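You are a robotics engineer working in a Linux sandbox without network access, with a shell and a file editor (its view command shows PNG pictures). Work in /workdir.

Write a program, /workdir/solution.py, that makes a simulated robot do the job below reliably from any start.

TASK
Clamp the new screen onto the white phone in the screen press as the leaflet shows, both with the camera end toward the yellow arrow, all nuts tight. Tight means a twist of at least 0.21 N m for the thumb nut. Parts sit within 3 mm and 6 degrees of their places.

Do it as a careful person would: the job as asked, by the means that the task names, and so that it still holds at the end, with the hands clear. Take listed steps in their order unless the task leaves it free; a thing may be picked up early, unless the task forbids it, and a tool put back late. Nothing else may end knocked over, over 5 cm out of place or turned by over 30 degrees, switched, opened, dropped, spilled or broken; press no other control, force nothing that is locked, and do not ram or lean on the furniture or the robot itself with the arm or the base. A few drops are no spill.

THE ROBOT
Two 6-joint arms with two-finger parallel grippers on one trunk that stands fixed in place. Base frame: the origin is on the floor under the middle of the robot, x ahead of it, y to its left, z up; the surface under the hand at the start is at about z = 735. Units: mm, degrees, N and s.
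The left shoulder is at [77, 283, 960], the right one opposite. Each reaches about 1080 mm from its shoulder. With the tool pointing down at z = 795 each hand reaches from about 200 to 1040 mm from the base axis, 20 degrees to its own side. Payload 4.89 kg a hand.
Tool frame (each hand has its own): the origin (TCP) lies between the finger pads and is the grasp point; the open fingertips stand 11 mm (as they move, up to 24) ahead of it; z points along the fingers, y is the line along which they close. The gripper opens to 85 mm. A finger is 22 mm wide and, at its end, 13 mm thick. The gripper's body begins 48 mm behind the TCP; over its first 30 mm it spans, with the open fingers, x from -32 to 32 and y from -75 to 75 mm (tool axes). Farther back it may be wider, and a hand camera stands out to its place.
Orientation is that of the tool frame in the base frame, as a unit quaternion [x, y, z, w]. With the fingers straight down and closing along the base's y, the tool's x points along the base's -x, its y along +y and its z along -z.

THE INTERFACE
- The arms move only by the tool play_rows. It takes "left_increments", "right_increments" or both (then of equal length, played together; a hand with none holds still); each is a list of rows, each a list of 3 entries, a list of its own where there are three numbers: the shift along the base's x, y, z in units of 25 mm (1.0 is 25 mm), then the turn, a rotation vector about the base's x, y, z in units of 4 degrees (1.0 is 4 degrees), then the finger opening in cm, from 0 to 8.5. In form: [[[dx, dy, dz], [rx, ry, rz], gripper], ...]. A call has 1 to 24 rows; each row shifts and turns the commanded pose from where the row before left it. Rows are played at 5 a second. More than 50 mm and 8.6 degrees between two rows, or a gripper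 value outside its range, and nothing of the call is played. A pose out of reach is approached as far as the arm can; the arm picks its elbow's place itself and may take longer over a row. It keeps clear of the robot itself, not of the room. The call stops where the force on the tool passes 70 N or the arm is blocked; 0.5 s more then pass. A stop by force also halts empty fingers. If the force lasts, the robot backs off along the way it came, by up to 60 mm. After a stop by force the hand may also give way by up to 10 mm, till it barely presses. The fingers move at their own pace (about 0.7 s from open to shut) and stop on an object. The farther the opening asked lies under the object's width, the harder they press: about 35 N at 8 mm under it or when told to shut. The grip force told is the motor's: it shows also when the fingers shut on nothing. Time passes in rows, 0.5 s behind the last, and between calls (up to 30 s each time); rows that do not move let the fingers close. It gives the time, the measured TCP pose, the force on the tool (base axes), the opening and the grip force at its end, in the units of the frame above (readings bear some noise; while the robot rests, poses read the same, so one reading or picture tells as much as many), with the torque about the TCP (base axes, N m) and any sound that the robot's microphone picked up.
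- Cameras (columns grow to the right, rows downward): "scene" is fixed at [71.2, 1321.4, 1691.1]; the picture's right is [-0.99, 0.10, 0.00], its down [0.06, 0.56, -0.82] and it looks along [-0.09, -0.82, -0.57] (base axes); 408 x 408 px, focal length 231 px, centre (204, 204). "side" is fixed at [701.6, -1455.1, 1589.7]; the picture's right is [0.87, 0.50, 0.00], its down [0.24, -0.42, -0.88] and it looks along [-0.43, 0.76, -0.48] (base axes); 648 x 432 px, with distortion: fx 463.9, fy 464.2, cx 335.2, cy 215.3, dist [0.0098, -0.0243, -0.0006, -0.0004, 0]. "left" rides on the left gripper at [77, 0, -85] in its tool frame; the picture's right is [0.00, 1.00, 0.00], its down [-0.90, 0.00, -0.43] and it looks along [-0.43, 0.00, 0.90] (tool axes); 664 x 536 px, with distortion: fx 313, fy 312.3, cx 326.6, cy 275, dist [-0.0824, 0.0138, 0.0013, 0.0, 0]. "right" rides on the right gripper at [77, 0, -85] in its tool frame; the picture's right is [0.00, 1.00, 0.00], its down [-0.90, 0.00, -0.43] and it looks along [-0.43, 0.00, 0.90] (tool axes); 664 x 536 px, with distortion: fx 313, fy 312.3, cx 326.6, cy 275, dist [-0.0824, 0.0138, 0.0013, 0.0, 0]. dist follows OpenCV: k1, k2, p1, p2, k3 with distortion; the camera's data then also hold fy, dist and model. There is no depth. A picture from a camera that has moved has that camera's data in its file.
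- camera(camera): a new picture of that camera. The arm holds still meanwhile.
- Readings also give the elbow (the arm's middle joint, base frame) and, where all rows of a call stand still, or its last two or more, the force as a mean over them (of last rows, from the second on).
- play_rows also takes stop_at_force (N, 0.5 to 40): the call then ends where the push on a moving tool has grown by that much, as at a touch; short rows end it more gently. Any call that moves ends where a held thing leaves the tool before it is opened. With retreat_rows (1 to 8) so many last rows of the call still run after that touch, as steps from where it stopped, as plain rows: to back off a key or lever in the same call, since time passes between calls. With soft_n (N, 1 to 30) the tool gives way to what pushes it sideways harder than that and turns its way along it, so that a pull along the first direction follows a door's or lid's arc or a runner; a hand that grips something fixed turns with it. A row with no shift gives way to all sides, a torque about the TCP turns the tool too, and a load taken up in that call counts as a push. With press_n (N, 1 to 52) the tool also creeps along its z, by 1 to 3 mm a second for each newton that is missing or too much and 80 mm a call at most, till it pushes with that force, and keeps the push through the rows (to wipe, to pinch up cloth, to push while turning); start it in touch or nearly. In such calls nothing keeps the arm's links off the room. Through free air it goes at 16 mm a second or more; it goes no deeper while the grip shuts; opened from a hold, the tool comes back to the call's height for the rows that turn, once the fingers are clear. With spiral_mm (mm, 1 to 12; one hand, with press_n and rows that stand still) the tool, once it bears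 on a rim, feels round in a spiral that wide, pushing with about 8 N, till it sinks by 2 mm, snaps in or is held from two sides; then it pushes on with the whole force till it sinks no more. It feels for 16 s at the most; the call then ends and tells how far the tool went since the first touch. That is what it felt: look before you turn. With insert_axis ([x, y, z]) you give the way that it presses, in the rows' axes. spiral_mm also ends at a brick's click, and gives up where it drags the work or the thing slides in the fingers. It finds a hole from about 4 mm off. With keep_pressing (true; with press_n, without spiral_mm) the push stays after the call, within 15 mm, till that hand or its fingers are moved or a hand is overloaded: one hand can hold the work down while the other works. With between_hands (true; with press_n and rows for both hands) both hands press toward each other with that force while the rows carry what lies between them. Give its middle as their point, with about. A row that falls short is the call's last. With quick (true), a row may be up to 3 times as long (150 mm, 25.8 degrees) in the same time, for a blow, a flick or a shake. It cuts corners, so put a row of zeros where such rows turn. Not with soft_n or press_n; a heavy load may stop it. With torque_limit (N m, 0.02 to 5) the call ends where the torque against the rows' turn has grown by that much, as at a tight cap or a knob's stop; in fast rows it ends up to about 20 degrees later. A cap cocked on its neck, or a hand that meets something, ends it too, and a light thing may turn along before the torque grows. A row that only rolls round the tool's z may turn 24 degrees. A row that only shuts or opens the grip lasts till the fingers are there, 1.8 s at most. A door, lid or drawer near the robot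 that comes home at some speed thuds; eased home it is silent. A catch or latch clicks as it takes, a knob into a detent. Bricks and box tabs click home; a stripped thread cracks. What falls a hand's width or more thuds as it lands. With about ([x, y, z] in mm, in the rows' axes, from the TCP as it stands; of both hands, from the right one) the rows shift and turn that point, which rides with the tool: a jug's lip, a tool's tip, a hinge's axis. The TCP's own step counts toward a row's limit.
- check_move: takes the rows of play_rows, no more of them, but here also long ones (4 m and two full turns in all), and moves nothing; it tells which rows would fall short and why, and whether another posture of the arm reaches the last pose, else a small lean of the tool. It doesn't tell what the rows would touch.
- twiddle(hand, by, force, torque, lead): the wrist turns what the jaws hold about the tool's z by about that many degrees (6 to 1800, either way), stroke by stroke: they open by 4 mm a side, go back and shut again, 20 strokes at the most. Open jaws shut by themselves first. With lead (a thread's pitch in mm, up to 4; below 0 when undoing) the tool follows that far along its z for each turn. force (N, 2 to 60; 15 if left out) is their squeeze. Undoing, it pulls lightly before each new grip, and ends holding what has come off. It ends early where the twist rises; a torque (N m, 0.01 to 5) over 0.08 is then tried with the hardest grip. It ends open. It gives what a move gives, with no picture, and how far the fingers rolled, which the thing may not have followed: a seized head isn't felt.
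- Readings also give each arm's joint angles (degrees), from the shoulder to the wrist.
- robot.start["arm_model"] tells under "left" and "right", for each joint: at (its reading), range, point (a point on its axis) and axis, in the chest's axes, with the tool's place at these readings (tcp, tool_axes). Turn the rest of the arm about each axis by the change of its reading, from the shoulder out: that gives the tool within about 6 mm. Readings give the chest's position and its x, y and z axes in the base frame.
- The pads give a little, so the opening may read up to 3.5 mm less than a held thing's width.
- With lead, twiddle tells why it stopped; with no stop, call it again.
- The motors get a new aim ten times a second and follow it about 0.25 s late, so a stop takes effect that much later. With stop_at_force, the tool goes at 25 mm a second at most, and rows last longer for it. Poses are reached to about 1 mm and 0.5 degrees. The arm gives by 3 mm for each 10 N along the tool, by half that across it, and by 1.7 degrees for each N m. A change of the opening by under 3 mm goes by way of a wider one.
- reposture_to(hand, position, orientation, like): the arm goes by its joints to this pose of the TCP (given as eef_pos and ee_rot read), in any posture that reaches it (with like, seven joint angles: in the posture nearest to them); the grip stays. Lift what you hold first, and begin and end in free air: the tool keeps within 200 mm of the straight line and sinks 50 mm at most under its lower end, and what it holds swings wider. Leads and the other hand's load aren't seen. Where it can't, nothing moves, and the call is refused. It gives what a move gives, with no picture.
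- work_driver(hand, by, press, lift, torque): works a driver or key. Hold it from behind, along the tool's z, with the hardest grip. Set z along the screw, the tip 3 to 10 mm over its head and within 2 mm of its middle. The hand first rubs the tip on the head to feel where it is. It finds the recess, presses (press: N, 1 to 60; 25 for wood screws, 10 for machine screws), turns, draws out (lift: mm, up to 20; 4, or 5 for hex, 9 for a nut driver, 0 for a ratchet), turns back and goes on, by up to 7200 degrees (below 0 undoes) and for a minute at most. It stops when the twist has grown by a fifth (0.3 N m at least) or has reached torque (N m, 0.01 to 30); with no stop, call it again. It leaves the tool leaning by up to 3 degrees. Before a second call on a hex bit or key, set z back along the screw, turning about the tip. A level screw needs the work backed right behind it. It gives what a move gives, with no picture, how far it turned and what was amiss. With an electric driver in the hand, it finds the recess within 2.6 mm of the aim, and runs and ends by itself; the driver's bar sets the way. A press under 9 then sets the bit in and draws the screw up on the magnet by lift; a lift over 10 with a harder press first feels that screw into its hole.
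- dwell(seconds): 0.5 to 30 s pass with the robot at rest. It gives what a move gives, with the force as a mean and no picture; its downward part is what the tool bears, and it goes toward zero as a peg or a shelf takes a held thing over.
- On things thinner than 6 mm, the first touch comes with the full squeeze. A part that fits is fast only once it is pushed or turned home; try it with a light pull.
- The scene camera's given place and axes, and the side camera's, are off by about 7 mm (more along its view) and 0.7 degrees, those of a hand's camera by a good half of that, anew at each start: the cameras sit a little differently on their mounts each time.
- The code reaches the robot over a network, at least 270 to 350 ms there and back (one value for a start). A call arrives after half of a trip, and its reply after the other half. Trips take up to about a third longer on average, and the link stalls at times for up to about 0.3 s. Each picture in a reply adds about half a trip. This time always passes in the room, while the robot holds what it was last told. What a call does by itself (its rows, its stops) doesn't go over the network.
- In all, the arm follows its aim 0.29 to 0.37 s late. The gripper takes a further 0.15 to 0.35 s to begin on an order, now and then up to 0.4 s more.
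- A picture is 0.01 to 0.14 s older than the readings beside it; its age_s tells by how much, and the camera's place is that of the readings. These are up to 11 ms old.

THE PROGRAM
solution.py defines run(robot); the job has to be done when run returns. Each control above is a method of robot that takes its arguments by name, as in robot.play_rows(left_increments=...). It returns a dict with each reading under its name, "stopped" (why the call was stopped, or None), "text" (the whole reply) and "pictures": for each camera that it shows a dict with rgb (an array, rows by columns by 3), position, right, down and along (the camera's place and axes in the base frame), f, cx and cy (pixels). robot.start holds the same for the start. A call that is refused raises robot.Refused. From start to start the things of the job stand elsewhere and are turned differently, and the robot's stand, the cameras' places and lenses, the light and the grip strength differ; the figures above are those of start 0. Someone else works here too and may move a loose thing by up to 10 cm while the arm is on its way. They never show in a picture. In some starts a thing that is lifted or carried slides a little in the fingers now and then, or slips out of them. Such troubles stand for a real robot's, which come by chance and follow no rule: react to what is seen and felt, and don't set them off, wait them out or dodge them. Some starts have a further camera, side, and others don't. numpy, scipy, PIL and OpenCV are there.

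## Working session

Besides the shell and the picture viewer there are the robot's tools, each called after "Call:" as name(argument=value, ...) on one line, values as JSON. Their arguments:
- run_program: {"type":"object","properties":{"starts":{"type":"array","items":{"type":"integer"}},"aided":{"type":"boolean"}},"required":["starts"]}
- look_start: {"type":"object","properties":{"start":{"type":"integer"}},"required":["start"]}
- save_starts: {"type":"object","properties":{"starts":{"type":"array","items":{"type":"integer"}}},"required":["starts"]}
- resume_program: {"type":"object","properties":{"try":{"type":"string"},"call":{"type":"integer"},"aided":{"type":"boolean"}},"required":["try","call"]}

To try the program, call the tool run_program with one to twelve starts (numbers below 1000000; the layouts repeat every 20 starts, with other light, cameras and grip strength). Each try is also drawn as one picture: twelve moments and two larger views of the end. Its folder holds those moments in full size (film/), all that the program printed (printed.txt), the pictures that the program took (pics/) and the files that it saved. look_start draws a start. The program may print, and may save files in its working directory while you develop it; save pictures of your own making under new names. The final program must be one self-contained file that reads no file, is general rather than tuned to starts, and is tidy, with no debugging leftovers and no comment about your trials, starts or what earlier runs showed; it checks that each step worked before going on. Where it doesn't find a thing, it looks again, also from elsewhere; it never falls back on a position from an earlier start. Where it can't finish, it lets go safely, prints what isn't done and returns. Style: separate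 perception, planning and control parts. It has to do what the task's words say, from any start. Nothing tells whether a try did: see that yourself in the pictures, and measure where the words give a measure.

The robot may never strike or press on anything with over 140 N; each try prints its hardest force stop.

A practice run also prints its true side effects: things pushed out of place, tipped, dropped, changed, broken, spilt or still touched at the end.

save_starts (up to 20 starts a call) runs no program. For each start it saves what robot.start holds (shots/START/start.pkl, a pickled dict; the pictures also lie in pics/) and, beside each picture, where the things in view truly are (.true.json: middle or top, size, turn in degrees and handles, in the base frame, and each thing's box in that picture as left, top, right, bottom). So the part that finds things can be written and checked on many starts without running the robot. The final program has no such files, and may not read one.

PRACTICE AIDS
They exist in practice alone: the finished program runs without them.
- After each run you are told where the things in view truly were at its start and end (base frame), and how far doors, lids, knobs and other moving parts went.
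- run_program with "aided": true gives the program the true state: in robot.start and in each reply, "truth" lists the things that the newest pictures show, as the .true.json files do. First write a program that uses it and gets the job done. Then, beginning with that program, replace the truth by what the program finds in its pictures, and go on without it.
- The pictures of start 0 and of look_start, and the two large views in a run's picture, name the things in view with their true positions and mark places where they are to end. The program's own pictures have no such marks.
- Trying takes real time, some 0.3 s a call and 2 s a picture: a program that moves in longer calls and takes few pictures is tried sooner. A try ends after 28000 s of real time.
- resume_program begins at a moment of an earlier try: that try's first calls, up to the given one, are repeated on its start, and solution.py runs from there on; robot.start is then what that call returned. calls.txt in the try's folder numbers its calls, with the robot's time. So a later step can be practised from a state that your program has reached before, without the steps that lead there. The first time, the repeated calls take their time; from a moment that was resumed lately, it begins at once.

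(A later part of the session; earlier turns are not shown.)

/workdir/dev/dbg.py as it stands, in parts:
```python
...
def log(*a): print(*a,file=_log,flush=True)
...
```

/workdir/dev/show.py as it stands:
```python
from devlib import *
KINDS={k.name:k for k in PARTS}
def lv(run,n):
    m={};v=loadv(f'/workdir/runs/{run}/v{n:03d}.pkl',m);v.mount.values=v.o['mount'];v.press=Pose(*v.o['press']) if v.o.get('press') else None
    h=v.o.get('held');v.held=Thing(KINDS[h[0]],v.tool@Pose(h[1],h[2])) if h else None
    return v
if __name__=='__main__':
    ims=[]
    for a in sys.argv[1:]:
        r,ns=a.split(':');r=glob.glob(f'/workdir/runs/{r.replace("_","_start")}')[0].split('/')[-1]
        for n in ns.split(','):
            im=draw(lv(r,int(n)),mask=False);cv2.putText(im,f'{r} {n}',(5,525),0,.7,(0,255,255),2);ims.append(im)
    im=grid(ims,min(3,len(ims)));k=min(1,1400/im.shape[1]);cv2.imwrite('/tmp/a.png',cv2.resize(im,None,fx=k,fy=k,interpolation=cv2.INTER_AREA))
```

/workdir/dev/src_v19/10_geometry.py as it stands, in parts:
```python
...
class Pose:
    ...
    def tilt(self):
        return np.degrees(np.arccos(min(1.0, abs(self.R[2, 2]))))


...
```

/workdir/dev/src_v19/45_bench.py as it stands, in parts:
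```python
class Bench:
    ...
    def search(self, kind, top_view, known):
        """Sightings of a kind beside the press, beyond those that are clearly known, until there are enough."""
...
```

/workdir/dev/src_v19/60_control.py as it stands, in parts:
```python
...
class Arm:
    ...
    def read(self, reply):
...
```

```bash
cd /workdir; echo 136; awk '/== fit_nut/{f=1} f' runs/023_start136/log.txt | grep -v "settle\|glance" | cut -c1-330 | head -64
```

```text
136
== fit_nut thumb nut #322 t=587.9
  hover pic55 thumb nut (345.2,-152.7,751.0) y-14.0 t1.2 h58 tilt0 Grasp c0.4
  Grasp thumb nut (344.8,-152.7,751.0) y-14.3 t1.2 q1.00 h58 [ 0.    0.   10.45] tilt0 open38 depth13.5 cost0.4
  [down dz=[ 0.33 -0.64  0.24]] #332 t=607.0 (345.2,-153.3,761.2) y-122.1 t0.1 F[-0.2 -0.9 -0.1] w=37.8 g=0.1  
  [picked] #334 t=611.3 (344.9,-153.2,771.0) y-122.1 t0.4 F[ 0.1  0.4 -1.1] w=25.9 g=31.2  
  aim pic56 held [-0.57 -0.11 10.44] d[ 0.15  0.1  -0.13][-0.12 -0.04  2.64] q[0.98, 0.86] dpress [-0.31  0.    0.  ]
  [  touch10 left 8.3] #340 t=620.5 (401.8,11.6,829.3) y-142.3 t0.1 F[-0.6 -0.9 -0.2] w=25.9 g=31.3 stopped in row 7 (right hand): the force on the tool changed 
  [pushed [ 0.21 -0.3   5.85]] #340 t=620.5 (401.8,11.6,829.3) y-142.3 t0.1 F[-0.6 -0.9 -0.2] w=25.9 g=31.3 stopped in row 7 (right hand): the force on the tool changed 
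  [twiddle 1541 0.08 T[-0.03, 0.02, 0.01]] #341 t=686.7 (402.1,12.3,826.7) y68.0 t0.7 F[0.3 1.1 0.3] w=38.8 g=0.1  ['fingers rolled: 1050.0', 'strokes: 7']
  [twiddle 491 0.08 T[0.0, 0.02, 0.03]] #342 t=728.0 (402.4,11.5,825.3) y117.3 t0.8 F[ 0.2  0.3 -0.2] w=38.8 g=0.2  ['fingers rolled: 491.0', 'strokes: 4']
  seat pic57 q0.97 (0.0,0.1,0.1) y9.3 t0.3
== fit_nut thumb nut #344 t=730.0
  hover pic58 thumb nut (392.1,-206.5,751.0) y-8.3 t0.9 h28 tilt0 Grasp c0.4
  Grasp thumb nut (392.1,-206.7,751.0) y-8.3 t0.9 q1.00 h28 [ 0.    0.   10.45] tilt0 open38 depth13.5 cost0.4
  [down dz=[-0.3  -0.75 -0.36]] #356 t=752.5 (392.7,-207.2,761.8) y-152.5 t0.5 F[ 0.5 -0.4 -0.1] w=38.8 g=0.1  
  [picked] #358 t=756.3 (392.0,-207.2,772.0) y-152.5 t0.2 F[ 0.  -0.3  0.2] w=27.5 g=29.4  
!! SETBACK #360 pic58 q[0.2, 1.0, 1.0, 0.98] the thumb nut slipped out of the fingers
  [TAKE STOCK] #360 t=759.5 (339.1,-86.2,860.3) y-139.8 t0.3 F[-0.4  0.1 -1. ] w=16.9 g=0.0 stopped in row 8 (right hand): the held thing left the tool; the commanded pose is now the measured one 
  survey right pic65 press (370.0,-36.5,751.0) y4.4 t0.0 mount [-1.56  0.84  1.63 -0.47  0.04 -0.01] unexpl 0
      thumb  (284.2,-179.3,751.0) y2.0 t1.1 q0.99; thumb  (338.6,-226.1,751.0) y14.0 t0.7 q0.95; thumb  (358.5,-118.0,750.6) y-4.2 t20.2 q0.69
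  hover pic66 thumb nut (338.6,-226.1,751.0) y14.0 t0.7 h50 tilt0 Grasp c0.4
  Grasp thumb nut (338.4,-226.5,751.0) y14.1 t0.7 q1.00 h50 [ 0.    0.   10.45] tilt0 open38 depth13.5 cost0.4
  [down dz=[-0.07 -1.1  -0.66]] #390 t=813.3 (339.3,-227.2,762.1) y-129.9 t0.2 F[-0.4  0.6 -0.5] w=38.2 g=0.1  
  [picked] #392 t=816.9 (338.7,-226.1,770.6) y-129.9 t0.2 F[-0.1 -0.6 -0.8] w=27.9 g=27.8  
  aim pic67 held [ 0.06 -0.14 11.12] d[ 0.09 -0.1  -0.01][ 0.24 -0.21 -0.27] q[1.0, 0.96] dpress [ 0.21 -0.17 -0.  ]
  [  touch10 left 8.1] #402 t=831.9 (338.3,-85.0,829.7) y-139.4 t0.5 F[-0.8  0.1  0.6] w=27.2 g=26.8 stopped in row 7 (right hand): the force on the tool changed 
  [pushed [0.55 0.16 5.58]] #402 t=831.9 (338.3,-85.0,829.7) y-139.4 t0.5 F[-0.8  0.1  0.6] w=27.2 g=26.8 stopped in row 7 (right hand): the force on the tool changed 
  [twiddle 1541 0.08 T[-0.04, -0.02, -0.02]] #403 t=899.0 (337.5,-85.3,827.8) y61.1 t0.8 F[-0.8 -0.4  0.7] w=41.2 g=0.1  ['fingers rolled: 1060.0', 'strokes: 7']
  [twiddle 481 0.08 T[0.02, 0.01, 0.03]] #404 t=940.6 (337.0,-85.2,826.8) y120.4 t1.3 F[-0.4  0.   0.2] w=39.6 g=0.1  ['fingers rolled: 481.0', 'strokes: 4']
  seat pic68 q1.00 (-0.2,-0.1,0.4) y-5.7 t0.1
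== fit_nut thumb nut #406 t=942.6
  hover pic69 thumb nut (284.1,-179.9,751.0) y2.1 t1.1 h2 tilt0 Grasp c0.4
  Grasp thumb nut (283.9,-179.9,751.0) y2.0 t1.1 q1.00 h2 [ 0.    0.   10.45] tilt0 open38 depth13.5 cost0.4
  [down dz=[-0.65  0.75  0.24]] #415 t=960.2 (284.5,-179.1,761.2) y-178.2 t0.1 F[ 0.2  0.1 -0.3] w=39.6 g=0.0  
  [picked] #417 t=963.8 (284.0,-179.4,770.3) y-178.2 t0.0 F[ 0.  -1.1 -0.4] w=28.0 g=30.4  
  aim pic70 held [ 0.14 -0.19 10.41] d[ 0.41 -0.19 -0.2 ][ 0.26 -0.13  0.18] q[1.0, 0.89] dpress [ 0.01 -0.36  0.  ]
  [  touch10 left 8.2] #422 t=971.6 (409.3,-79.7,829.2) y-139.9 t0.4 F[-1.1 -0.4  0.3] w=28.0 g=30.9 stopped in row 7 (right hand): the force on the tool changed 
  [pushed [-0.09 -0.1   5.74]] #422 t=971.6 (409.3,-79.7,829.2) y-139.9 t0.4 F[-1.1 -0.4  0.3] w=28.0 g=30.9 stopped in row 7 (right hand): the force on the tool changed 
  [twiddle 1541 0.08 T[0.02, 0.0, -0.02]] #423 t=1037.6 (409.2,-80.2,825.0) y60.5 t0.7 F[0.5 0.5 0.7] w=41.9 g=0.1  ['fingers rolled: 1060.0', 'strokes: 7']
  [twiddle 481 0.08 T[0.0, 0.02, 0.03]] #424 t=1079.5 (409.2,-80.4,823.5) y119.9 t1.7 F[-0.1 -0.7 -0.7] w=41.9 g=0.1  ['fingers rolled: 481.0', 'strokes: 4']
  seat pic71 q1.00 (-0.1,0.0,0.3) y8.1 t0.0
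== fit_nut thumb nut #426 t=1081.5
  hover pic72 thumb nut (358.5,-118.0,750.6) y-4.2 t20.2 h103 tilt6 Grasp c8.7
  Grasp thumb nut (359.3,-120.1,751.0) y-5.3 t0.4 q0.68 h103 [ 0.    0.   10.45] tilt0 open31 depth13.5 cost9.3
  [down dz=[0.19 0.6  1.14]] #439 t=1108.4 (358.8,-120.4,760.3) y-77.2 t0.1 F[ 0.3 -0.4  0.3] w=31.7 g=0.1  
  [picked] #441 t=1112.9 (358.6,-119.9,771.8) y-77.2 t0.2 F[ 0.3 -0.7 -0.3] w=26.0 g=31.7  
!! SETBACK #444 pic73 q[0.03, 0.29, 0.49, 0.55] the thumb nut is not seen in the fingers
  [TAKE STOCK] #444 t=1116.8 (331.6,6.7,857.1) y-139.8 t0.1 F[-0.9 -0.3 -1.1] w=26.0 g=31.2  
  [  touch4 left 4.2] #450 t=1131.8 (478.9,-35.0,761.0) y-179.9 t0.2 F[ 0.2  0.2 -0.1] w=26.0 g=30.9 stopped in row 3 (right hand): the force on the tool changed 
  set aside (479.2,-35.0,751.2) y-107.9 t0.2
  silhouette thumb nut (111.6,-6.7,-2.5) y90.6 t0.6 down=False q0.76 -> (482.3,-35.3,745.4) y103.8 t0.7 down=False q0.73
  survey right pic80 press (369.9,-36.8,751.0) y4.3 t0.0 mount [-1.56  0.84  1.63 -0.47  0.04 -0.01] unexpl 0
      thumb  (482.3,-35.3,745.4) y103.8 t0.7 q0.73
  hover pic81 thumb nut (482.3,-35.3,745.4) y103.8 t0.7 h32 tilt0 Grasp c6.0
  Grasp thumb nut (482.3,-35.1,751.0) y103.8 t0.7 q0.72 h32 [ 0.    0.   10.45] tilt0 open38 depth13.5 cost2.4
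  [down dz=[-0.12 -0.23  0.04]] #482 t=1192.5 (482.5,-35.2,761.4) y-148.1 t0.2 F[-1.   0.3 -0.4] w=37.9 g=0.0  
  [picked] #484 t=1196.3 (482.4,-35.2,771.6) y-148.6 t0.2 F[ 0.8  0.  -0.3] w=27.4 g=30.7  
!! SETBACK #487 pic82 q[0.23, 0.27, 0.47, 0.49] the thumb nut is not seen in the fingers
  [TAKE STOCK] #487 t=1199.5 (330.0,6.8,856.9) y-139.8 t0.3 F[ 1.7  0.5 -0.6] w=27.4 g=31.4  
  [  touch4 left 4.1] #493 t=1215.0 (479.6,-40.8,761.9) y-179.8 t0.2 F[ 0.1 -0.4  0.9] w=27.4 g=30.7 stopped in row 3 (right hand): the force on the tool changed 
  set aside (479.5,-40.8,751.1) y72.2 t0.2
  silhouette thumb nut (108.5,-12.2,-2.4) y35.9 t1.7 down=False q0.77 -> (479.5,-40.9,745.2) y35.9 t0.2 down=False q0.76
  survey right pic89 press (369.9,-37.0,751.0) y4.3 t0.0 mount [-1.56  0.84  1.63 -0.47  0.04 -0.01] unexpl 0
      thumb  (479.5,-40.9,745.2) y35.9 t0.2 q0.76
```

Call:
save_starts(starts=[1000,1001,1002,1003,1004,1005,1006,1007,1008,1009,1010,1011,1012,1013,1014,1015,1016,1017,1018,1019])

```text
shots/1000: start.pkl, pics/000_scene.true.json, pics/000_right.true.json, pics/000_left.true.json, pics/000_side.true.json
shots/1001: start.pkl, pics/000_scene.true.json, pics/000_right.true.json, pics/000_left.true.json, pics/000_side.true.json
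shots/1002: start.pkl, pics/000_scene.true.json, pics/000_right.true.json, pics/000_left.true.json, pics/000_side.true.json
shots/1003: start.pkl, pics/000_scene.true.json, pics/000_right.true.json, pics/000_left.true.json, pics/000_side.true.json
shots/1004: start.pkl, pics/000_scene.true.json, pics/000_right.true.json, pics/000_left.true.json, pics/000_side.true.json
shots/1005: start.pkl, pics/000_scene.true.json, pics/000_right.true.json, pics/000_left.true.json, pics/000_side.true.json
shots/1006: start.pkl, pics/000_scene.true.json, pics/000_right.true.json, pics/000_left.true.json, pics/000_side.true.json
shots/1007: start.pkl, pics/000_scene.true.json, pics/000_right.true.json, pics/000_left.true.json, pics/000_side.true.json
shots/1008: start.pkl, pics/000_scene.true.json, pics/000_right.true.json, pics/000_left.true.json, pics/000_side.true.json
shots/1009: start.pkl, pics/000_scene.true.json, pics/000_right.true.json, pics/000_left.true.json, pics/000_side.true.json
shots/1010: start.pkl, pics/000_scene.true.json, pics/000_right.true.json, pics/000_left.true.json, pics/000_side.true.json
shots/1011: start.pkl, pics/000_scene.true.json, pics/000_right.true.json, pics/000_left.true.json, pics/000_side.true.json
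shots/1012: start.pkl, pics/000_scene.true.json, pics/000_right.true.json, pics/000_left.true.json, pics/000_side.true.json
shots/1013: start.pkl, pics/000_scene.true.json, pics/000_right.true.json, pics/000_left.true.json, pics/000_side.true.json
shots/1014: start.pkl, pics/000_scene.true.json, pics/000_right.true.json, pics/000_left.true.json, pics/000_side.true.json
shots/1015: start.pkl, pics/000_scene.true.json, pics/000_right.true.json, pics/000_left.true.json, pics/000_side.true.json
shots/1016: start.pkl, pics/000_scene.true.json, pics/000_right.true.json, pics/000_left.true.json, pics/000_side.true.json
shots/1017: start.pkl, pics/000_scene.true.json, pics/000_right.true.json, pics/000_left.true.json, pics/000_side.true.json
shots/1018: start.pkl, pics/000_scene.true.json, pics/000_right.true.json, pics/000_left.true.json, pics/000_side.true.json
shots/1019: start.pkl, pics/000_scene.true.json, pics/000_right.true.json, pics/000_left.true.json, pics/000_side.true.json
```

```bash
cd /workdir; awk '/== fit_nut/{f=1} f' runs/023_start136/log.txt | grep -v "settle\|glance" | cut -c1-300 | sed -n 65,110p; cd dev; python show.py 023_136:72,73,81,82,90,91
```

```text
  hover pic90 thumb nut (479.5,-40.9,745.2) y35.9 t0.2 h-0 tilt0 Grasp c5.7
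  Grasp thumb nut (477.2,-40.8,751.0) y-0.7 t0.4 q0.73 h-1 [ 0.    0.   10.45] tilt0 open38 depth13.5 cost2.1
  [down dz=[ 0.1  -0.58 -0.36]] #525 t=1278.2 (477.1,-41.4,761.8) y179.1 t0.4 F[0.3 1.1 0.3] w=38.8 g=0.1  
  [picked] #527 t=1281.8 (477.1,-40.6,771.2) y179.1 t0.4 F[ 0.4  1.2 -1.1] w=27.5 g=28.7  
  aim pic91 held [ 1.27  0.58 11.18] d[-1.53  0.58 -0.37][-0.    1.62  0.2 ] q[0.52, 0.86] dpress [ 0.49 -0.1   0.  ]
  [  touch10 left 12.6] #538 t=1298.6 (332.2,7.1,834.3) y-140.2 t0.3 F[-0.1  0.5  0.7] w=25.9 g=31.5 stopped in row 4 (right hand): the force on the tool changed 
  [pushed [-0.31  0.51 10.12]] #538 t=1298.6 (332.2,7.1,834.3) y-140.2 t0.3 F[-0.1  0.5  0.7] w=25.9 g=31.5 stopped in row 4 (right hand): the force on the tool changed 
  aim pic92 held [15.72 -3.04 -5.08] d[-14.92  -3.57  15.85][ -8.99  10.11 -16.02] q[0.68, 0.85] dpress [-0.23  0.3   0.  ]
  [pushed [-0.36  0.09 -1.66]] #544 t=1308.7 (336.5,22.0,811.5) y-124.8 t12.4 F[-0.3 -0.1 -0.7] w=25.9 g=31.4  
!! SETBACK #545 pic92 q[0.86, 0.33, 0.68, 0.85] the thumb nut could not be turned: the grip shut on nothing
  [TAKE STOCK] #545 t=1326.1 (340.4,22.7,810.0) y-147.3 t12.9 F[ 0.9  1.  -0.4] w=0.2 g=26.0 the grip shut on nothing ['fingers rolled: 18.0', 'strokes: 1']
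  survey right pic99 press (370.0,-36.8,751.0) y4.3 t0.0 mount [-1.56  0.84  1.63 -0.47  0.04 -0.01] unexpl 0
      thumb  (352.8,59.2,751.0) y-0.2 t0.7 q1.00
  hover pic100 thumb nut (352.8,59.2,751.0) y-0.2 t0.7 h108 tilt0 Grasp c0.4
  Grasp thumb nut (352.9,58.8,751.0) y-0.3 t0.7 q1.00 h108 [ 0.    0.   10.45] tilt0 open38 depth13.5 cost0.4
  [down dz=[-0.25  0.29  0.44]] #578 t=1382.5 (352.5,59.0,761.0) y-72.3 t0.1 F[-0.4 -0.3  0. ] w=38.7 g=0.1  
  [picked] #580 t=1386.1 (352.8,59.9,771.2) y-72.3 t0.3 F[0.3 0.4 0.3] w=27.5 g=27.2  
  aim pic101 held [-0.27 -0.19 10.22] d[ 0.08  0.38 -0.21][-0.25  0.13  0.39] q[1.0, 0.82] dpress [-0.24 -0.14  0.  ]
  [  touch10 left 8.0] #586 t=1396.4 (330.7,6.6,828.8) y-140.3 t0.0 F[-0.9  0.8 -0.1] w=27.4 g=26.2 stopped in row 9 (right hand): the force on the tool changed 
  [pushed [0.43 0.27 5.54]] #586 t=1396.4 (330.7,6.6,828.8) y-140.3 t0.0 F[-0.9  0.8 -0.1] w=27.4 g=26.2 stopped in row 9 (right hand): the force on the tool changed 
  [twiddle 1541 0.08 T[0.01, 0.05, 0.02]] #587 t=1460.0 (330.3,6.3,826.7) y70.2 t0.7 F[1.1 0.  0.6] w=40.8 g=0.0  ['fingers rolled: 871.0', 'strokes: 7']
  [twiddle 670 0.08 T[0.03, 0.01, -0.02]] #588 t=1512.4 (330.6,7.0,824.5) y120.5 t1.3 F[-0.5  0.4  0.3] w=38.9 g=0.0  ['fingers rolled: 670.0', 'strokes: 5']
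  seat pic102 q1.00 (0.1,0.1,0.2) y-11.7 t0.4
== tighten thumb nut #590 t=1514.4
  hover pic103 thumb nut (402.6,11.9,813.0) y4.4 t0.0 h40 tilt0 Grasp c0.4
  seat pic103 q1.00 (0.2,-0.1,0.0) y9.2 t0.1
  Grasp thumb nut (402.5,11.8,813.0) y13.5 t0.0 q1.00 h49 [ 0.    0.   10.45] tilt0 open38 depth13.5 cost0.4
  [down dz=[ 0.23 -0.05 -0.03]] #600 t=1531.8 (402.4,11.6,823.5) y-130.5 t0.3 F[0.4 0.4 0. ] w=38.9 g=0.0  
  [twiddle 1152 0.3 T[0.01, 0.02, 0.01]] #601 t=1604.3 (402.2,11.7,821.8) y-149.7 t0.5 F[ 0.3  0.6 -0.5] w=42.1 g=0.1 the twist at the wrist rose to the torque asked for ['fingers rolled: 701.0', 'strokes: 8']
== tighten thumb nut #602 t=1606.3
  hover pic104 thumb nut (337.4,-85.3,813.0) y4.3 t0.0 h40 tilt0 Grasp c0.4
  seat pic104 q1.00 (0.1,-0.1,0.6) y-5.5 t0.3
  Grasp thumb nut (337.6,-85.4,813.6) y-1.2 t0.0 q1.00 h35 [ 0.    0.   10.45] tilt0 open38 depth13.5 cost0.4
  [down dz=[-0.16 -0.82 -0.84]] #613 t=1622.2 (338.2,-86.0,824.9) y-145.4 t0.2 F[-0.5  0.   0.1] w=38.3 g=0.1  
  [twiddle 1152 0.3 T[-0.01, -0.01, -0.05]] #614 t=1684.6 (337.5,-85.4,822.7) y-173.1 t0.3 F[0.5 0.3 0.1] w=38.8 g=0.0 the twist at the wrist rose to the torque asked for ['fingers rolled: 621.0', 'strokes: 8']
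== tighten thumb nut #615 t=1686.6
  hover pic105 thumb nut (409.3,-79.9,813.0) y4.3 t0.0 h40 tilt0 Grasp c0.4
  seat pic105 q1.00 (0.1,-0.1,0.9) y8.1 t0.1
  Grasp thumb nut (409.1,-80.2,813.9) y12.4 t0.0 q1.00 h48 [ 0.    0.   10.45] tilt0 open38 depth13.5 cost0.4
  [down dz=[ 0.42 -0.07 -0.32]] #627 t=1704.3 (408.9,-80.6,824.7) y-131.6 t0.1 F[-0.1  0.3  0.3] w=38.8 g=0.1  
  [twiddle 1152 0.3 T[0.02, 0.02, -0.01]] #628 t=1778.8 (409.2,-79.8,822.2) y-119.8 t0.6 F[-0.5  0.7 -0.5] w=39.4 g=0.0 the twist at the wrist rose to the torque asked for ['fingers rolled: 710.0', 'strokes: 9']
== tighten thumb nut #629 t=1780.8
  hover pic106 thumb nut (330.3,6.2,813.0) y4.3 t0.0 h40 tilt0 Grasp c0.4
  seat pic106 q1.00 (0.0,-0.1,-0.1) y-13.6 t0.2
  Grasp thumb nut (330.8,6.4,812.9) y-9.5 t0.0 q1.00 h63 [ 0.    0.   10.45] tilt0 open38 depth13.5 cost0.4
  [down dz=[-0.25 -0.27  0.29]] #640 t=1797.0 (331.2,6.5,823.1) y-117.7 t0.2 F[ 0.6  0.  -0.1] w=39.4 g=0.1  
```

View /tmp/a.png

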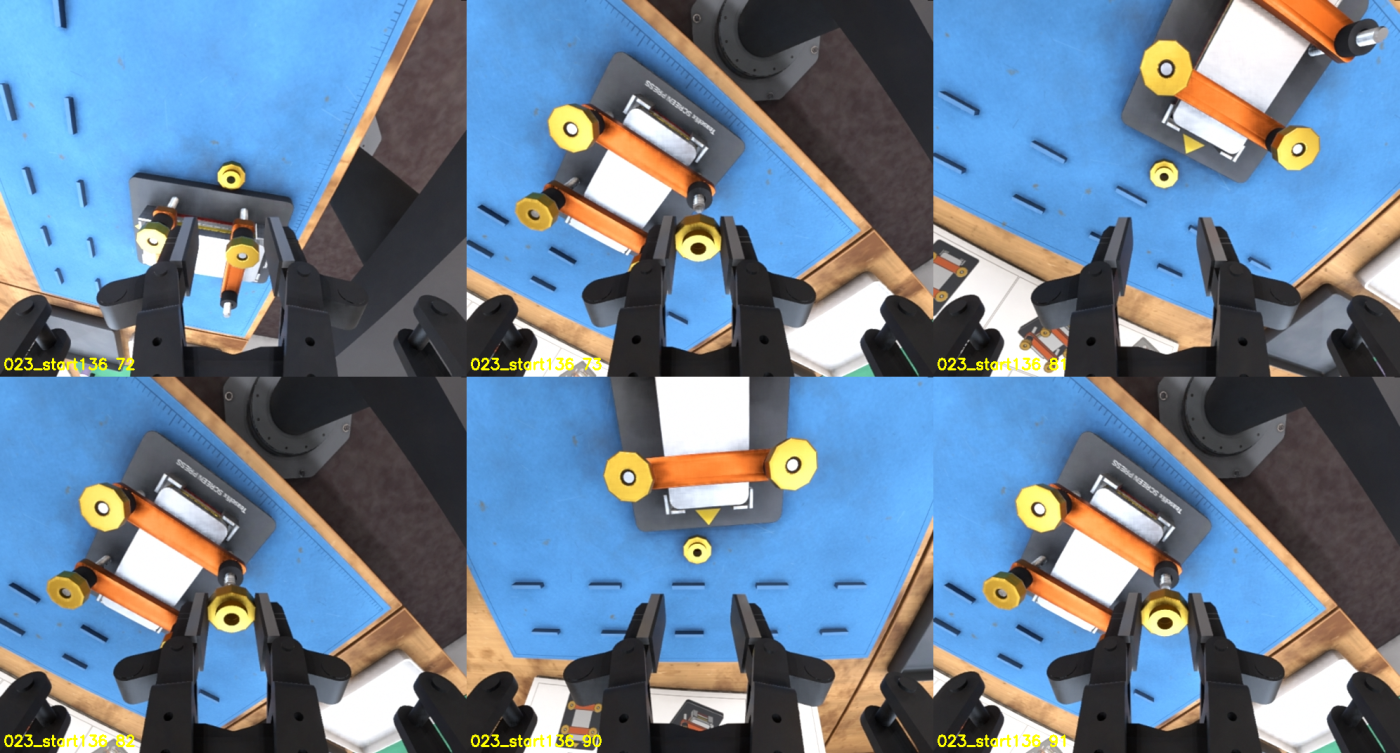

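```bash
cd /workdir; for s in 134 135 153; do echo "--- $s"; grep -v "settle\|glance" runs/023_start$s/log.txt | grep -B5 -A3 "SETBACK" | cut -c1-380 | head -12; done; echo '--- 136'; grep -v "settle\|glance" runs/023_start136/log.txt | grep -B4 -A3 "did not close" | cut -c1-300; echo '--- 138';  awk '/== fit_part screen/{f=1} /== fit_part yellow/{f=0} f' runs/023_start138/log.txt | grep -v "settle\|glance\|silh" | cut -c1-230 | grep -v "^      "
```

```text
--- 134
  seat pic46 q0.92 (0.0,0.0,0.0) y0.0 t0.0
== fit_nut thumb nut #269 t=525.1
  hover pic47 thumb nut (406.5,-121.4,751.0) y8.4 t0.5 h-64 tilt0 Grasp c0.4
  Grasp thumb nut (406.6,-121.4,751.0) y8.8 t0.5 q1.00 h-63 [ 0.    0.   10.45] tilt0 open38 depth13.5 cost0.4
  [down dz=[-0.14  0.21  1.07]] #280 t=546.6 (406.8,-121.4,760.4) y116.7 t0.1 F[-0.1 -0.4  0. ] w=38.1 g=0.1  
!! SETBACK #282 pic47 q[0.95, 1.0, 1.0, 0.98] the fingers did not close on the thumb nut
  [TAKE STOCK] #282 t=550.8 (406.7,-121.1,760.5) y116.7 t0.0 F[-0.1 -0.1 -0.4] w=38.3 g=0.0  
  survey left pic54 press (332.2,-9.3,751.0) y2.8 t0.0 mount [-2.84  6.25 -1.58  0.16 -0.29  0.03] unexpl 0
      thumb  (439.3,-163.5,751.0) y6.7 t1.1 q1.00; thumb  (348.0,-185.0,751.0) y8.7 t0.5 q0.95; thumb  (488.4,-163.1,751.0) y12.4 t1.1 q0.93; thumb  (499.8,-222.1,751.0) y-8.8 t1.5 q0.93
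--
  hover pic86 thumb nut (294.0,35.2,813.0) y2.7 t0.0 h-69 tilt0 Grasp c0.4
  seat pic86 q0.94 (0.0,0.1,-2.3) y23.4 t0.3
--- 135
  seat pic52 q1.00 (-0.1,-0.1,0.4) y-13.6 t0.1
== fit_nut thumb nut #348 t=844.3
  hover pic53 thumb nut (329.8,-208.1,750.6) y-16.0 t0.5 h56 tilt0 Grasp c0.4
  Grasp thumb nut (329.6,-208.3,750.6) y-16.0 t0.5 q1.00 h56 [ 0.    0.   10.45] tilt0 open38 depth13.5 cost0.4
  [down dz=[ 0.13 -0.88 -0.03]] #356 t=860.9 (330.3,-208.9,761.1) y-124.2 t0.1 F[ 0.6 -0.8 -0.2] w=39.1 g=0.0  
!! SETBACK #358 pic53 q[0.17, 0.13, 1.0, 1.0] the fingers did not close on the thumb nut
  [TAKE STOCK] #358 t=865.3 (330.4,-208.8,761.3) y-123.7 t0.1 F[-0.1 -0.6 -0.1] w=38.8 g=0.1  
    off #359 [-2.17 -1.6   3.08] F[0.4 0.2 0.1]
    off #361 [ 3.94  0.94 -0.52] F[0.1 0.6 0.4]
--- 153
== fit_part buffer #237 t=410.4
  hover pic39 buffer (303.5,-193.5,749.0) y0.0 t0.5 h30 tilt0 Grasp c0.4
  Grasp buffer (303.5,-193.8,749.0) y0.0 t0.5 q0.96 h30 [ 0.    0.   12.84] tilt0 open31 depth11.5 cost0.4
  [down dz=[-1.04  0.45  0.71]] #246 t=427.6 (304.2,-192.9,761.1) y-150.1 t0.4 F[ 0.   0.1 -0.5] w=31.3 g=0.1  
  [  touch12 left -10.4] #248 t=430.5 (304.7,-192.9,761.4) y-150.1 t0.4 F[-0.8 -1.   3.9] w=17.6 g=18.0 stopped in row 1 (right hand): the force on the tool passed its limit at 70 N (the readings are from after the stop); the commanded pose is now the measured one ['stops so far: 1, the hardest at 70 N']
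!! SETBACK #249 pic39 q[1.0, 1.0, 1.0, 0.96] the buffer does not come up
  [TAKE STOCK] #249 t=432.4 (304.7,-192.9,761.4) y-150.1 t0.4 F[0.5 1.  0.2] w=31.4 g=0.1  ['stops so far: 1, the hardest at 70 N']
    off #261 [-2.26 -3.61 -0.17] F[-0.3 -1.1  0.8]
  survey right pic46 press (389.5,-41.5,751.0) y-1.5 t0.0 mount [ 4.79 -0.63  2.66 -0.01 -0.05  0.02] unexpl 0
--- 136
== fit_part pressure plate #132 t=247.0
  hover pic25 pressure plate (570.5,-250.1,753.1) y18.6 t8.4 h19 tilt8 Grasp c0.5
  Grasp pressure plate (570.5,-250.2,753.1) y18.5 t8.4 q1.00 h19 [ 0.   -0.    9.96] tilt8 open70 depth9.5 cost0.5
  [down dz=[0.18 0.28 0.5 ]] #142 t=267.2 (570.2,-251.4,762.5) y-161.5 t8.5 F[0.5 0.5 1. ] w=70.0 g=0.1  
!! SETBACK #144 pic25 q[0.89, 0.92, 0.98, 1.0] the fingers did not close on the pressure plate
  [TAKE STOCK] #144 t=272.0 (570.6,-250.3,767.5) y-161.7 t9.3 F[ 0.  -0.4 -0.3] w=70.1 g=0.1  
  survey right pic32 press (369.9,-36.7,751.0) y4.4 t0.0 mount [-1.56  0.84  1.63 -0.47  0.04 -0.01] unexpl 0
      thumb  (392.1,-206.2,751.0) y-8.4 t0.9 q1.00; pressu (512.6,-249.5,753.0) y21.1 t6.1 q1.00; thumb  (338.5,-226.1,751.0) y13.9 t0.7 q0.99; cross  (308.0,176.7,745.0) y112.3 t0.1 q0.99; thumb  (284.3,-179.4,751.0) y2.0 t1.1 q0.99; thumb  (344.8,-152.4,751.0) y-13.9 t1.2 q0.98; buffer (507.3,64.1
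--- 138
== fit_part screen #88 t=190.4
  hover pic18 screen (523.0,98.5,742.7) y1.9 t7.9 h2 tilt0 Grasp c6.1
  Grasp screen (522.8,98.5,742.7) y2.0 t7.9 q1.00 h2 [-4.   -0.14 14.12] tilt0 open70 depth1.4 cost6.0
  [down dz=[ 1.11 -1.14 -0.41]] #100 t=217.2 (517.7,97.3,757.2) y-177.9 t0.4 F[0.8 0.3 0. ] w=70.3 g=0.1  
!! SETBACK #102 pic18 q[0.25, 0.13, 0.24, 0.17] the fingers did not close on the screen
  [TAKE STOCK] #102 t=223.1 (518.4,100.5,760.9) y-178.3 t0.4 F[-0.2 -0.8 -0.1] w=70.7 g=0.1  
  survey left pic25 press (324.7,57.7,751.0) y-177.6 t0.0 mount [-7.24  0.2  -4.48 -0.32  0.52 -0.17] unexpl 0
  hover pic26 screen (523.1,96.4,742.3) y0.1 t7.8 h0 tilt0 Grasp c13.2
  Grasp screen (523.2,96.4,742.3) y0.1 t7.8 q1.00 h0 [-12.    -0.14  14.41] tilt0 open70 depth1.1 cost13.0
  [down dz=[ 0.12  0.2  -0.34]] #136 t=295.7 (511.1,96.7,757.1) y179.7 t0.1 F[ 0.   0.1 -0.1] w=70.5 g=0.1  
!! SETBACK #138 pic26 q[0.2, 0.2, 0.18, 0.15] the fingers did not close on the screen
  [TAKE STOCK] #138 t=302.1 (512.2,100.0,760.8) y-179.8 t0.1 F[ 0.3  0.7 -0.7] w=69.8 g=0.0  
  survey left pic33 press (324.7,57.5,751.0) y-177.5 t0.0 mount [-7.24  0.2  -4.48 -0.32  0.52 -0.17] unexpl 11
  hover pic34 screen (523.6,96.2,742.3) y-0.1 t7.7 h-0 tilt0 Push c6.4
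  Push screen (523.5,96.1,742.3) y-0.1 t7.7 q1.00 h-0 [-39.     0.06   0.  ] tilt0 open0 depth3.5 cost6.4
  [down dz=[ 0.41 -0.19 -0.06]] #171 t=373.9 (600.1,95.9,763.2) y179.9 t0.1 F[-1.1  0.3  0.3] w=0.2 g=23.0  
  [shoved] #175 t=383.6 (563.8,97.3,858.5) y179.9 t0.3 F[0.6 0.2 0.2] w=85.0 g=0.0  
  hover pic36 screen (488.2,96.1,742.3) y-0.1 t7.7 h-0 tilt0 Grasp c11.9
  Grasp screen (488.2,96.1,742.4) y-0.0 t7.7 q1.00 h-0 [ 4.   -0.13 14.38] tilt0 open70 depth1.2 cost11.7
  [down dz=[-0.36 -0.16  0.07]] #190 t=416.9 (492.5,96.1,756.7) y-179.8 t0.2 F[-0.3 -0.2 -0.2] w=69.6 g=0.2  
!! SETBACK #192 pic36 q[0.23, 0.12, 0.17, 0.13] the fingers did not close on the screen
  [TAKE STOCK] #192 t=423.2 (492.8,100.3,760.7) y-179.8 t0.2 F[ 0.1 -0.5 -0.7] w=70.2 g=0.2  
  survey left pic43 press (324.7,57.7,751.0) y-177.6 t0.0 mount [-7.24  0.2  -4.48 -0.32  0.52 -0.17] unexpl 31
  hover pic44 screen (488.4,96.2,742.4) y-0.0 t7.7 h-90 tilt0 Push c6.7
  Push screen (488.4,96.2,742.4) y-0.0 t7.7 q0.99 h-90 [ -0.03 -39.     0.  ] tilt0 open0 depth3.5 cost6.7
  [down dz=[0.9  0.15 0.22]] #227 t=501.8 (488.6,141.1,766.9) y89.7 t0.2 F[ 0.  -0.3 -0.3] w=0.0 g=23.9  
  [  touch12 left -0.3] #229 t=505.1 (489.2,135.7,766.7) y90.0 t0.5 F[-1.2  3.3 -0.2] w=0.0 g=20.0 stopped in row 3 (left hand): the force on the tool changed  
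  [shoved] #232 t=511.5 (487.6,137.8,859.1) y90.1 t0.2 F[0.9 0.2 0.6] w=85.0 g=0.0  
  hover pic46 screen (488.6,97.1,743.0) y-0.0 t6.9 h-0 tilt0 Push c6.7
  Push screen (488.1,96.4,742.9) y-0.0 t6.9 q1.00 h-0 [ -0.03 -39.     0.  ] tilt0 open0 depth3.5 cost7.2
  [down dz=[-0.01 -0.2  -0.5 ]] #243 t=540.5 (488.1,143.2,767.7) y179.9 t0.2 F[-0.2  0.1  0.3] w=0.0 g=22.1  
  [  touch12 left 1.9] #248 t=549.1 (488.9,122.7,769.4) y179.9 t0.3 F[-0.7 -1.1  4.1] w=0.0 g=22.7 stopped in row 4 (left hand): the force on the tool changed  
  [shoved] #251 t=555.4 (487.0,125.6,857.1) y179.9 t0.4 F[-0.7 -0.3  0.2] w=84.7 g=0.1  
  hover pic48 screen (488.3,96.7,743.1) y-0.2 t7.5 h-0 tilt15 Push c8.2
  Push screen (488.0,96.1,743.0) y-0.1 t7.5 q1.00 h-0 [ 0.05 39.    0.  ] tilt15 open0 depth1.2 cost8.2
  [down dz=[ 0.33 -0.12  0.85]] #265 t=588.6 (489.3,49.2,762.7) y180.0 t14.8 F[ 0.2 -0.5  0. ] w=0.0 g=24.8  
  [shoved] #269 t=598.1 (489.1,86.3,858.7) y180.0 t14.8 F[ 0.3  0.8 -0.4] w=85.4 g=0.0  
  hover pic50 screen (490.0,115.6,744.6) y-2.2 t10.8 h-2 tilt0 Grasp c24.1
  Grasp screen (490.2,115.6,744.7) y-2.2 t10.8 q1.00 h-2 [-0.   -0.19 12.16] tilt0 open70 depth1.9 cost23.9
  [down dz=[ 0.31  0.86 -0.16]] #279 t=618.8 (490.0,116.7,757.0) y178.1 t0.5 F[ 0.  -0.3 -0.7] w=70.0 g=0.0  
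!! SETBACK #281 pic50 q[0.37, 0.28, 0.18, 0.21] the fingers did not close on the screen
  [TAKE STOCK] #281 t=624.5 (490.6,117.1,760.7) y177.9 t0.6 F[0.6 0.7 0.4] w=70.2 g=0.0  
  survey left pic57 press (324.6,57.7,751.0) y-177.6 t0.0 mount [-7.24  0.2  -4.48 -0.32  0.52 -0.17] unexpl 0
  hover pic58 screen (490.7,113.6,744.3) y-1.6 t10.8 h-2 tilt0 Push c6.7
  Push screen (490.5,113.6,744.3) y-1.7 t10.8 q1.00 h-2 [ -1.17 -38.98   0.  ] tilt0 open0 depth3.5 cost6.7
  [down dz=[-0.11 -0.47  0.46]] #313 t=693.9 (492.0,160.0,770.1) y178.2 t0.4 F[-0.2  0.3  0.6] w=0.1 g=22.5  
  [shoved] #318 t=704.9 (491.5,126.7,859.1) y178.2 t0.1 F[ 0.  -1.  -0.3] w=84.8 g=0.1  
  hover pic60 screen (488.4,96.4,742.8) y-0.1 t7.3 h-0 tilt0 Push c9.1
  Push screen (488.4,96.0,742.7) y-0.0 t7.3 q1.00 h-0 [ 0.03 39.    0.  ] tilt0 open0 depth1.7 cost9.1
  [  touch4 left 0.8] #329 t=734.6 (488.2,49.3,760.9) y-179.8 t0.0 F[-0.5 -0.6  0.4] w=0.1 g=24.7 stopped in row 1 (left hand): the force on the tool changed  
  [down dz=[0.28 0.03 0.69]] #330 t=736.1 (488.1,49.3,760.9) y-179.8 t0.1 F[-0.8 -0.3  0.1] w=0.1 g=23.9  
  [shoved] #334 t=745.5 (486.2,84.2,859.2) y-179.8 t0.1 F[0.7 0.6 0.4] w=84.8 g=0.1  
  hover pic62 screen (488.2,126.6,746.3) y0.1 t0.2 h0 tilt0 Grasp c15.4
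  Grasp screen (488.3,126.4,746.3) y0.1 t0.2 q1.00 h0 [ 4.    0.   15.96] tilt0 open70 depth3.5 cost15.4
  [down dz=[ 1.   -1.18 -0.13]] #347 t=774.9 (491.3,125.2,762.1) y-179.9 t0.3 F[-0.4 -0.2 -1. ] w=70.0 g=0.0  
  [picked] #349 t=778.8 (492.4,125.8,772.0) y-179.9 t0.3 F[-0.7 -0.2 -0.8] w=57.9 g=23.8  
!! SETBACK #351 pic62 q[0.31, 0.2, 0.18, 0.22] the screen slipped out of the fingers
  [TAKE STOCK] #351 t=785.8 (323.0,57.5,847.1) y2.6 t0.3 F[-0.3  0.1 -0.9] w=48.7 g=0.1 stopped in row 24 (left hand): the held thing left the tool; the commanded pose is now the measured one 
  survey left pic69 press (324.6,57.7,751.0) y-177.6 t0.0 mount [-7.24  0.2  -4.48 -0.32  0.52 -0.17] unexpl 18
  hover pic70 screen (324.5,50.3,770.4) y-175.6 t12.4 h4 tilt0 Grasp c4.6
  Grasp screen (324.3,50.4,770.4) y-175.6 t12.4 q0.99 h4 [ 0.    0.21 11.44] tilt0 open70 depth1.8 cost4.6
  [down dz=[0.65 0.37 0.44]] #386 t=862.5 (323.7,50.5,781.4) y-175.8 t0.4 F[ 0.7  1.4 -0.5] w=69.9 g=0.0  
  [picked] #388 t=866.4 (324.5,50.5,792.1) y-175.8 t0.4 F[-0.1  0.1 -2.2] w=56.6 g=20.9  
  aim pic71 held [-0.84  0.23 11.09] d[0.03 0.06 0.31][ 0.81  0.01 -0.19] q[0.99, 0.91] dpress [0.44 0.08 0.  ]
  aim pic72 held [-0.75  0.23 11.01] d[0.08 0.02 0.08][ 0.1  -0.04 -0.15] q[1.0, 0.84] dpress [ 0.02 -0.11  0.  ]
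  [guides pic73 caught=False q[0.84, 1.0] [-0.12  0.13  0.06]] #396 t=876.0 (324.1,58.2,787.6) y-177.3 t0.2 F[-1.6 -0.3 -0.2] w=56.6 g=18.1  
  [pushed [-0.33 -0.17 -0.05]] #397 t=878.7 (323.9,57.5,781.6) y-177.4 t0.2 F[-0.6  1.6  6.9] w=56.6 g=18.5  
  seat pic74 q0.98 (0.4,0.1,0.3) y0.3 t0.1
```

```bash
cd /workdir; grep -A3 "SETBACK #249" runs/023_start153/log.txt | cut -c1-200; sed -n '/SETBACK #249/,$p' runs/023_start153/log.txt | sed -n 5p | tr ';' '\n' | grep buffer; python3 - <<'E'
import glob,re
for f in sorted(glob.glob('runs/01[6-9]*/log.txt')+glob.glob('runs/02*/log.txt')):
    L=open(f).read().split('\n')
    for i,l in enumerate(L):
        m=re.match(r'  Grasp (\w+).* t([\d.]+) q.*tilt(\d+) open(\d+) depth([\d.]+)',l)
        if m and float(m[5])<3.45:
            nxt=[]
            for k in L[i+1:i+8]:
                if 'touch4' in k: nxt.append(re.search(r'touch4 left \S+?\]',k)[0])
                if 'down dz' in k: nxt.append(re.search(r'dz=\[[^]]*\]',k)[0])
                if 'picked' in k: nxt.append('OK');break
                if 'SETBACK' in k: nxt.append('FAIL '+k[-40:]);break
            print(f.split('/')[1],m.groups(),nxt)
E
```

```text
!! SETBACK #249 pic39 q[1.0, 1.0, 1.0, 0.96] the buffer does not come up
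  [TAKE STOCK] #249 t=432.4 (304.7,-192.9,761.4) y-150.1 t0.4 F[0.5 1.  0.2] w=31.4 g=0.1  ['stops so far: 1, the hardest at 70 N']
    off #261 [-2.26 -3.61 -0.17] F[-0.3 -1.1  0.8]
  survey right pic46 press (389.5,-41.5,751.0) y-1.5 t0.0 mount [ 4.79 -0.63  2.66 -0.01 -0.05  0.02] unexpl 0
 buffer (303.8,-193.4,749.1) y0.0 t0.5 q0.96
 buffer (292.3,156.4,749.0) y0.0 t0.2 q0.96
 buffer (256.2,72.1,748.1) y0.0 t9.5 q0.94
016_start113 ('screen', '0.2', '0', '70', '3.4') ['dz=[-0.28 -0.03 -0.28]', 'OK']
016_start115 ('screen', '0.9', '0', '70', '2.5') ['dz=[-0.61 -0.62  0.04]', 'OK']
016_start118 ('phone', '6.2', '6', '70', '3.1') ['dz=[-0.08  0.87  0.5 ]', 'OK']
016_start119 ('red', '11.1', '6', '70', '3.2') ['touch4 left 8.8]', 'FAIL gers did not get down beside the red bed']
017_start0 ('screen', '0.1', '0', '70', '2.6') ['dz=[ 0.56 -0.04  0.13]', 'OK']
017_start1 ('yellow', '11.3', '11', '70', '3.3') ['dz=[-0.54  0.2   0.82]', 'OK']
017_start10 ('screen', '0.2', '0', '70', '1.7') ['dz=[ 0.27 -0.53 -0.01]', 'OK']
017_start11 ('yellow', '9.1', '9', '70', '2.8') ['touch4 left 1.7]', 'dz=[-0.4  -0.39  0.34]', 'OK']
017_start13 ('yellow', '8.6', '0', '70', '3.4') ['dz=[-0.53 -0.26  0.57]', 'OK']
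017_start19 ('red', '11.0', '6', '70', '2.8') ['touch4 left 8.3]', 'FAIL gers did not get down beside the red bed']
017_start19 ('red', '11.0', '6', '70', '2.6') ['touch4 left 7.8]', 'FAIL gers did not get down beside the red bed']
017_start19 ('red', '11.0', '5', '66', '2.6') ['touch4 left 7.4]', 'FAIL gers did not get down beside the red bed']
017_start3 ('screen', '0.3', '0', '70', '1.7') ['dz=[-0.19 -0.49  0.81]', 'OK']
017_start3 ('phone', '9.5', '9', '70', '3.4') ['dz=[-0.29  0.7  -0.25]', 'OK']
017_start3 ('screen', '6.6', '7', '70', '2.6') ['touch4 left 0.7]', 'dz=[ 0.33 -0.24  1.77]', 'OK']
017_start3 ('screen', '6.3', '6', '70', '2.6') ['dz=[-0.09 -0.48  0.31]', 'OK']
017_start4 ('screen', '0.6', '0', '70', '1.3') ['dz=[0.4  0.19 0.72]', 'OK']
017_start4 ('screen', '0.1', '0', '70', '1.7') ['dz=[-0.22 -0.3   0.63]', 'OK']
017_start4 ('screen', '6.8', '7', '70', '2.8') ['dz=[0.18 0.9  0.33]', 'OK']
017_start4 ('screen', '6.5', '6', '70', '2.7') ['dz=[ 0.7  -0.74 -0.29]', 'OK']
017_start5 ('screen', '6.5', '7', '70', '2.6') ['dz=[0.31 1.09 0.35]', 'OK']
017_start6 ('screen', '7.1', '7', '70', '2.0') ['dz=[ 0.61 -0.21 -1.38]', 'FAIL  the fingers did not close on the screen']
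017_start6 ('screen', '7.6', '4', '70', '2.5') ['touch4 left 3.9]', 'FAIL ngers did not get down beside the screen']
017_start6 ('screen', '7.6', '4', '70', '3.0') ['touch4 left 3.5]', 'dz=[-0.66  0.62 -0.6 ]', 'FAIL  the fingers did not close on the screen']
017_start6 ('screen', '7.5', '4', '70', '2.0') ['touch4 left 3.8]', 'FAIL ngers did not get down beside the screen']
018_start121 ('yellow', '11.4', '11', '70', '3.0') ['dz=[-0.19  0.03 -0.85]', 'OK']
018_start124 ('screen', '0.8', '0', '70', '1.1') ['dz=[0.03 1.16 0.91]', 'OK']
018_start133 ('red', '9.2', '9', '66', '2.5') ['touch4 left 1.9]', 'dz=[-1.03 -0.04  0.48]', 'OK']
018_start133 ('screen', '0.2', '0', '70', '3.3') ['dz=[ 1.88 -1.55 -0.44]', 'OK']
018_start139 ('red', '10.8', '5', '66', '3.1') ['touch4 left 7.9]', 'FAIL gers did not get down beside the red bed']
021_start133 ('red', '9.2', '9', '70', '2.6') ['touch4 left 2.2]', 'dz=[0.09 0.52 0.45]', 'OK']
021_start133 ('red', '24.8', '10', '66', '2.7') ['dz=[-0.34 -0.36 -0.42]', 'OK']
021_start133 ('screen', '0.1', '0', '70', '3.4') ['touch4 left 2.1]', 'dz=[0.03 0.81 0.71]', 'OK']
021_start139 ('screen', '10.4', '1', '70', '2.5') ['dz=[0.52 0.57 0.25]', 'OK']
022_start1 ('red', '8.4', '8', '70', '3.4') ['dz=[-0.37  0.28  0.64]', 'OK']
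022_start15 ('screen', '0.7', '0', '70', '2.2') ['dz=[-0.34 -0.21  0.22]', 'OK']
022_start15 ('screen', '0.3', '0', '70', '2.0') ['dz=[ 0.57 -0.94  0.25]', 'OK']
022_start15 ('yellow', '12.3', '6', '70', '2.9') ['dz=[-0.71 -0.08 -0.67]', 'OK']
022_start4 ('screen', '0.6', '0', '70', '1.3') ['dz=[-0.1   0.15  0.53]', 'OK']
022_start4 ('screen', '26.2', '26', '66', '2.9') ['FAIL  something on its way down to the screen']
022_start4 ('screen', '0.1', '0', '70', '1.7') ['dz=[ 0.44 -0.16  0.12]', 'OK']
022_start8 ('phone', '17.1', '17', '61', '3.1') ['dz=[-0.28  1.03  0.49]', 'OK']
022_start8 ('screen', '8.6', '0', '70', '1.7') ['dz=[-0.08  0.56  0.74]', 'OK']
023_start135 ('screen', '1.0', '0', '70', '2.2') ['dz=[ 0.1  -0.74  1.36]', 'OK']
023_start135 ('yellow', '12.2', '6', '70', '2.9') ['dz=[ 0.59  0.74 -0.04]', 'OK']
023_start138 ('screen', '7.9', '0', '70', '1.4') ['dz=[ 1.11 -1.14 -0.41]', 'FAIL  the fingers did not close on the screen']
023_start138 ('screen', '7.8', '0', '70', '1.1') ['dz=[ 0.12  0.2  -0.34]', 'FAIL  the fingers did not close on the screen']
023_start138 ('screen', '7.7', '0', '70', '1.2') ['dz=[-0.36 -0.16  0.07]', 'FAIL  the fingers did not close on the screen']
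023_start138 ('screen', '10.8', '0', '70', '1.9') ['dz=[ 0.31  0.86 -0.16]', 'FAIL  the fingers did not close on the screen']
023_start138 ('screen', '12.4', '0', '70', '1.8') ['dz=[0.65 0.37 0.44]', 'OK']
023_start141 ('red', '8.5', '8', '70', '3.0') ['dz=[-0.12 -0.53  0.8 ]', 'OK']
023_start141 ('yellow', '11.3', '11', '70', '3.4') ['dz=[ 0.42 -0.37 -0.79]', 'OK']
023_start153 ('red', '9.5', '10', '61', '2.6') ['touch4 left 1.2]', 'dz=[0.53 0.15 1.03]', 'OK']
023_start153 ('screen', '0.1', '0', '70', '3.3') ['dz=[-1.18  1.44  1.32]', 'OK']
023_start159 ('screen', '9.9', '1', '70', '2.5') ['dz=[-0.01 -0.18  0.15]', 'OK']
```

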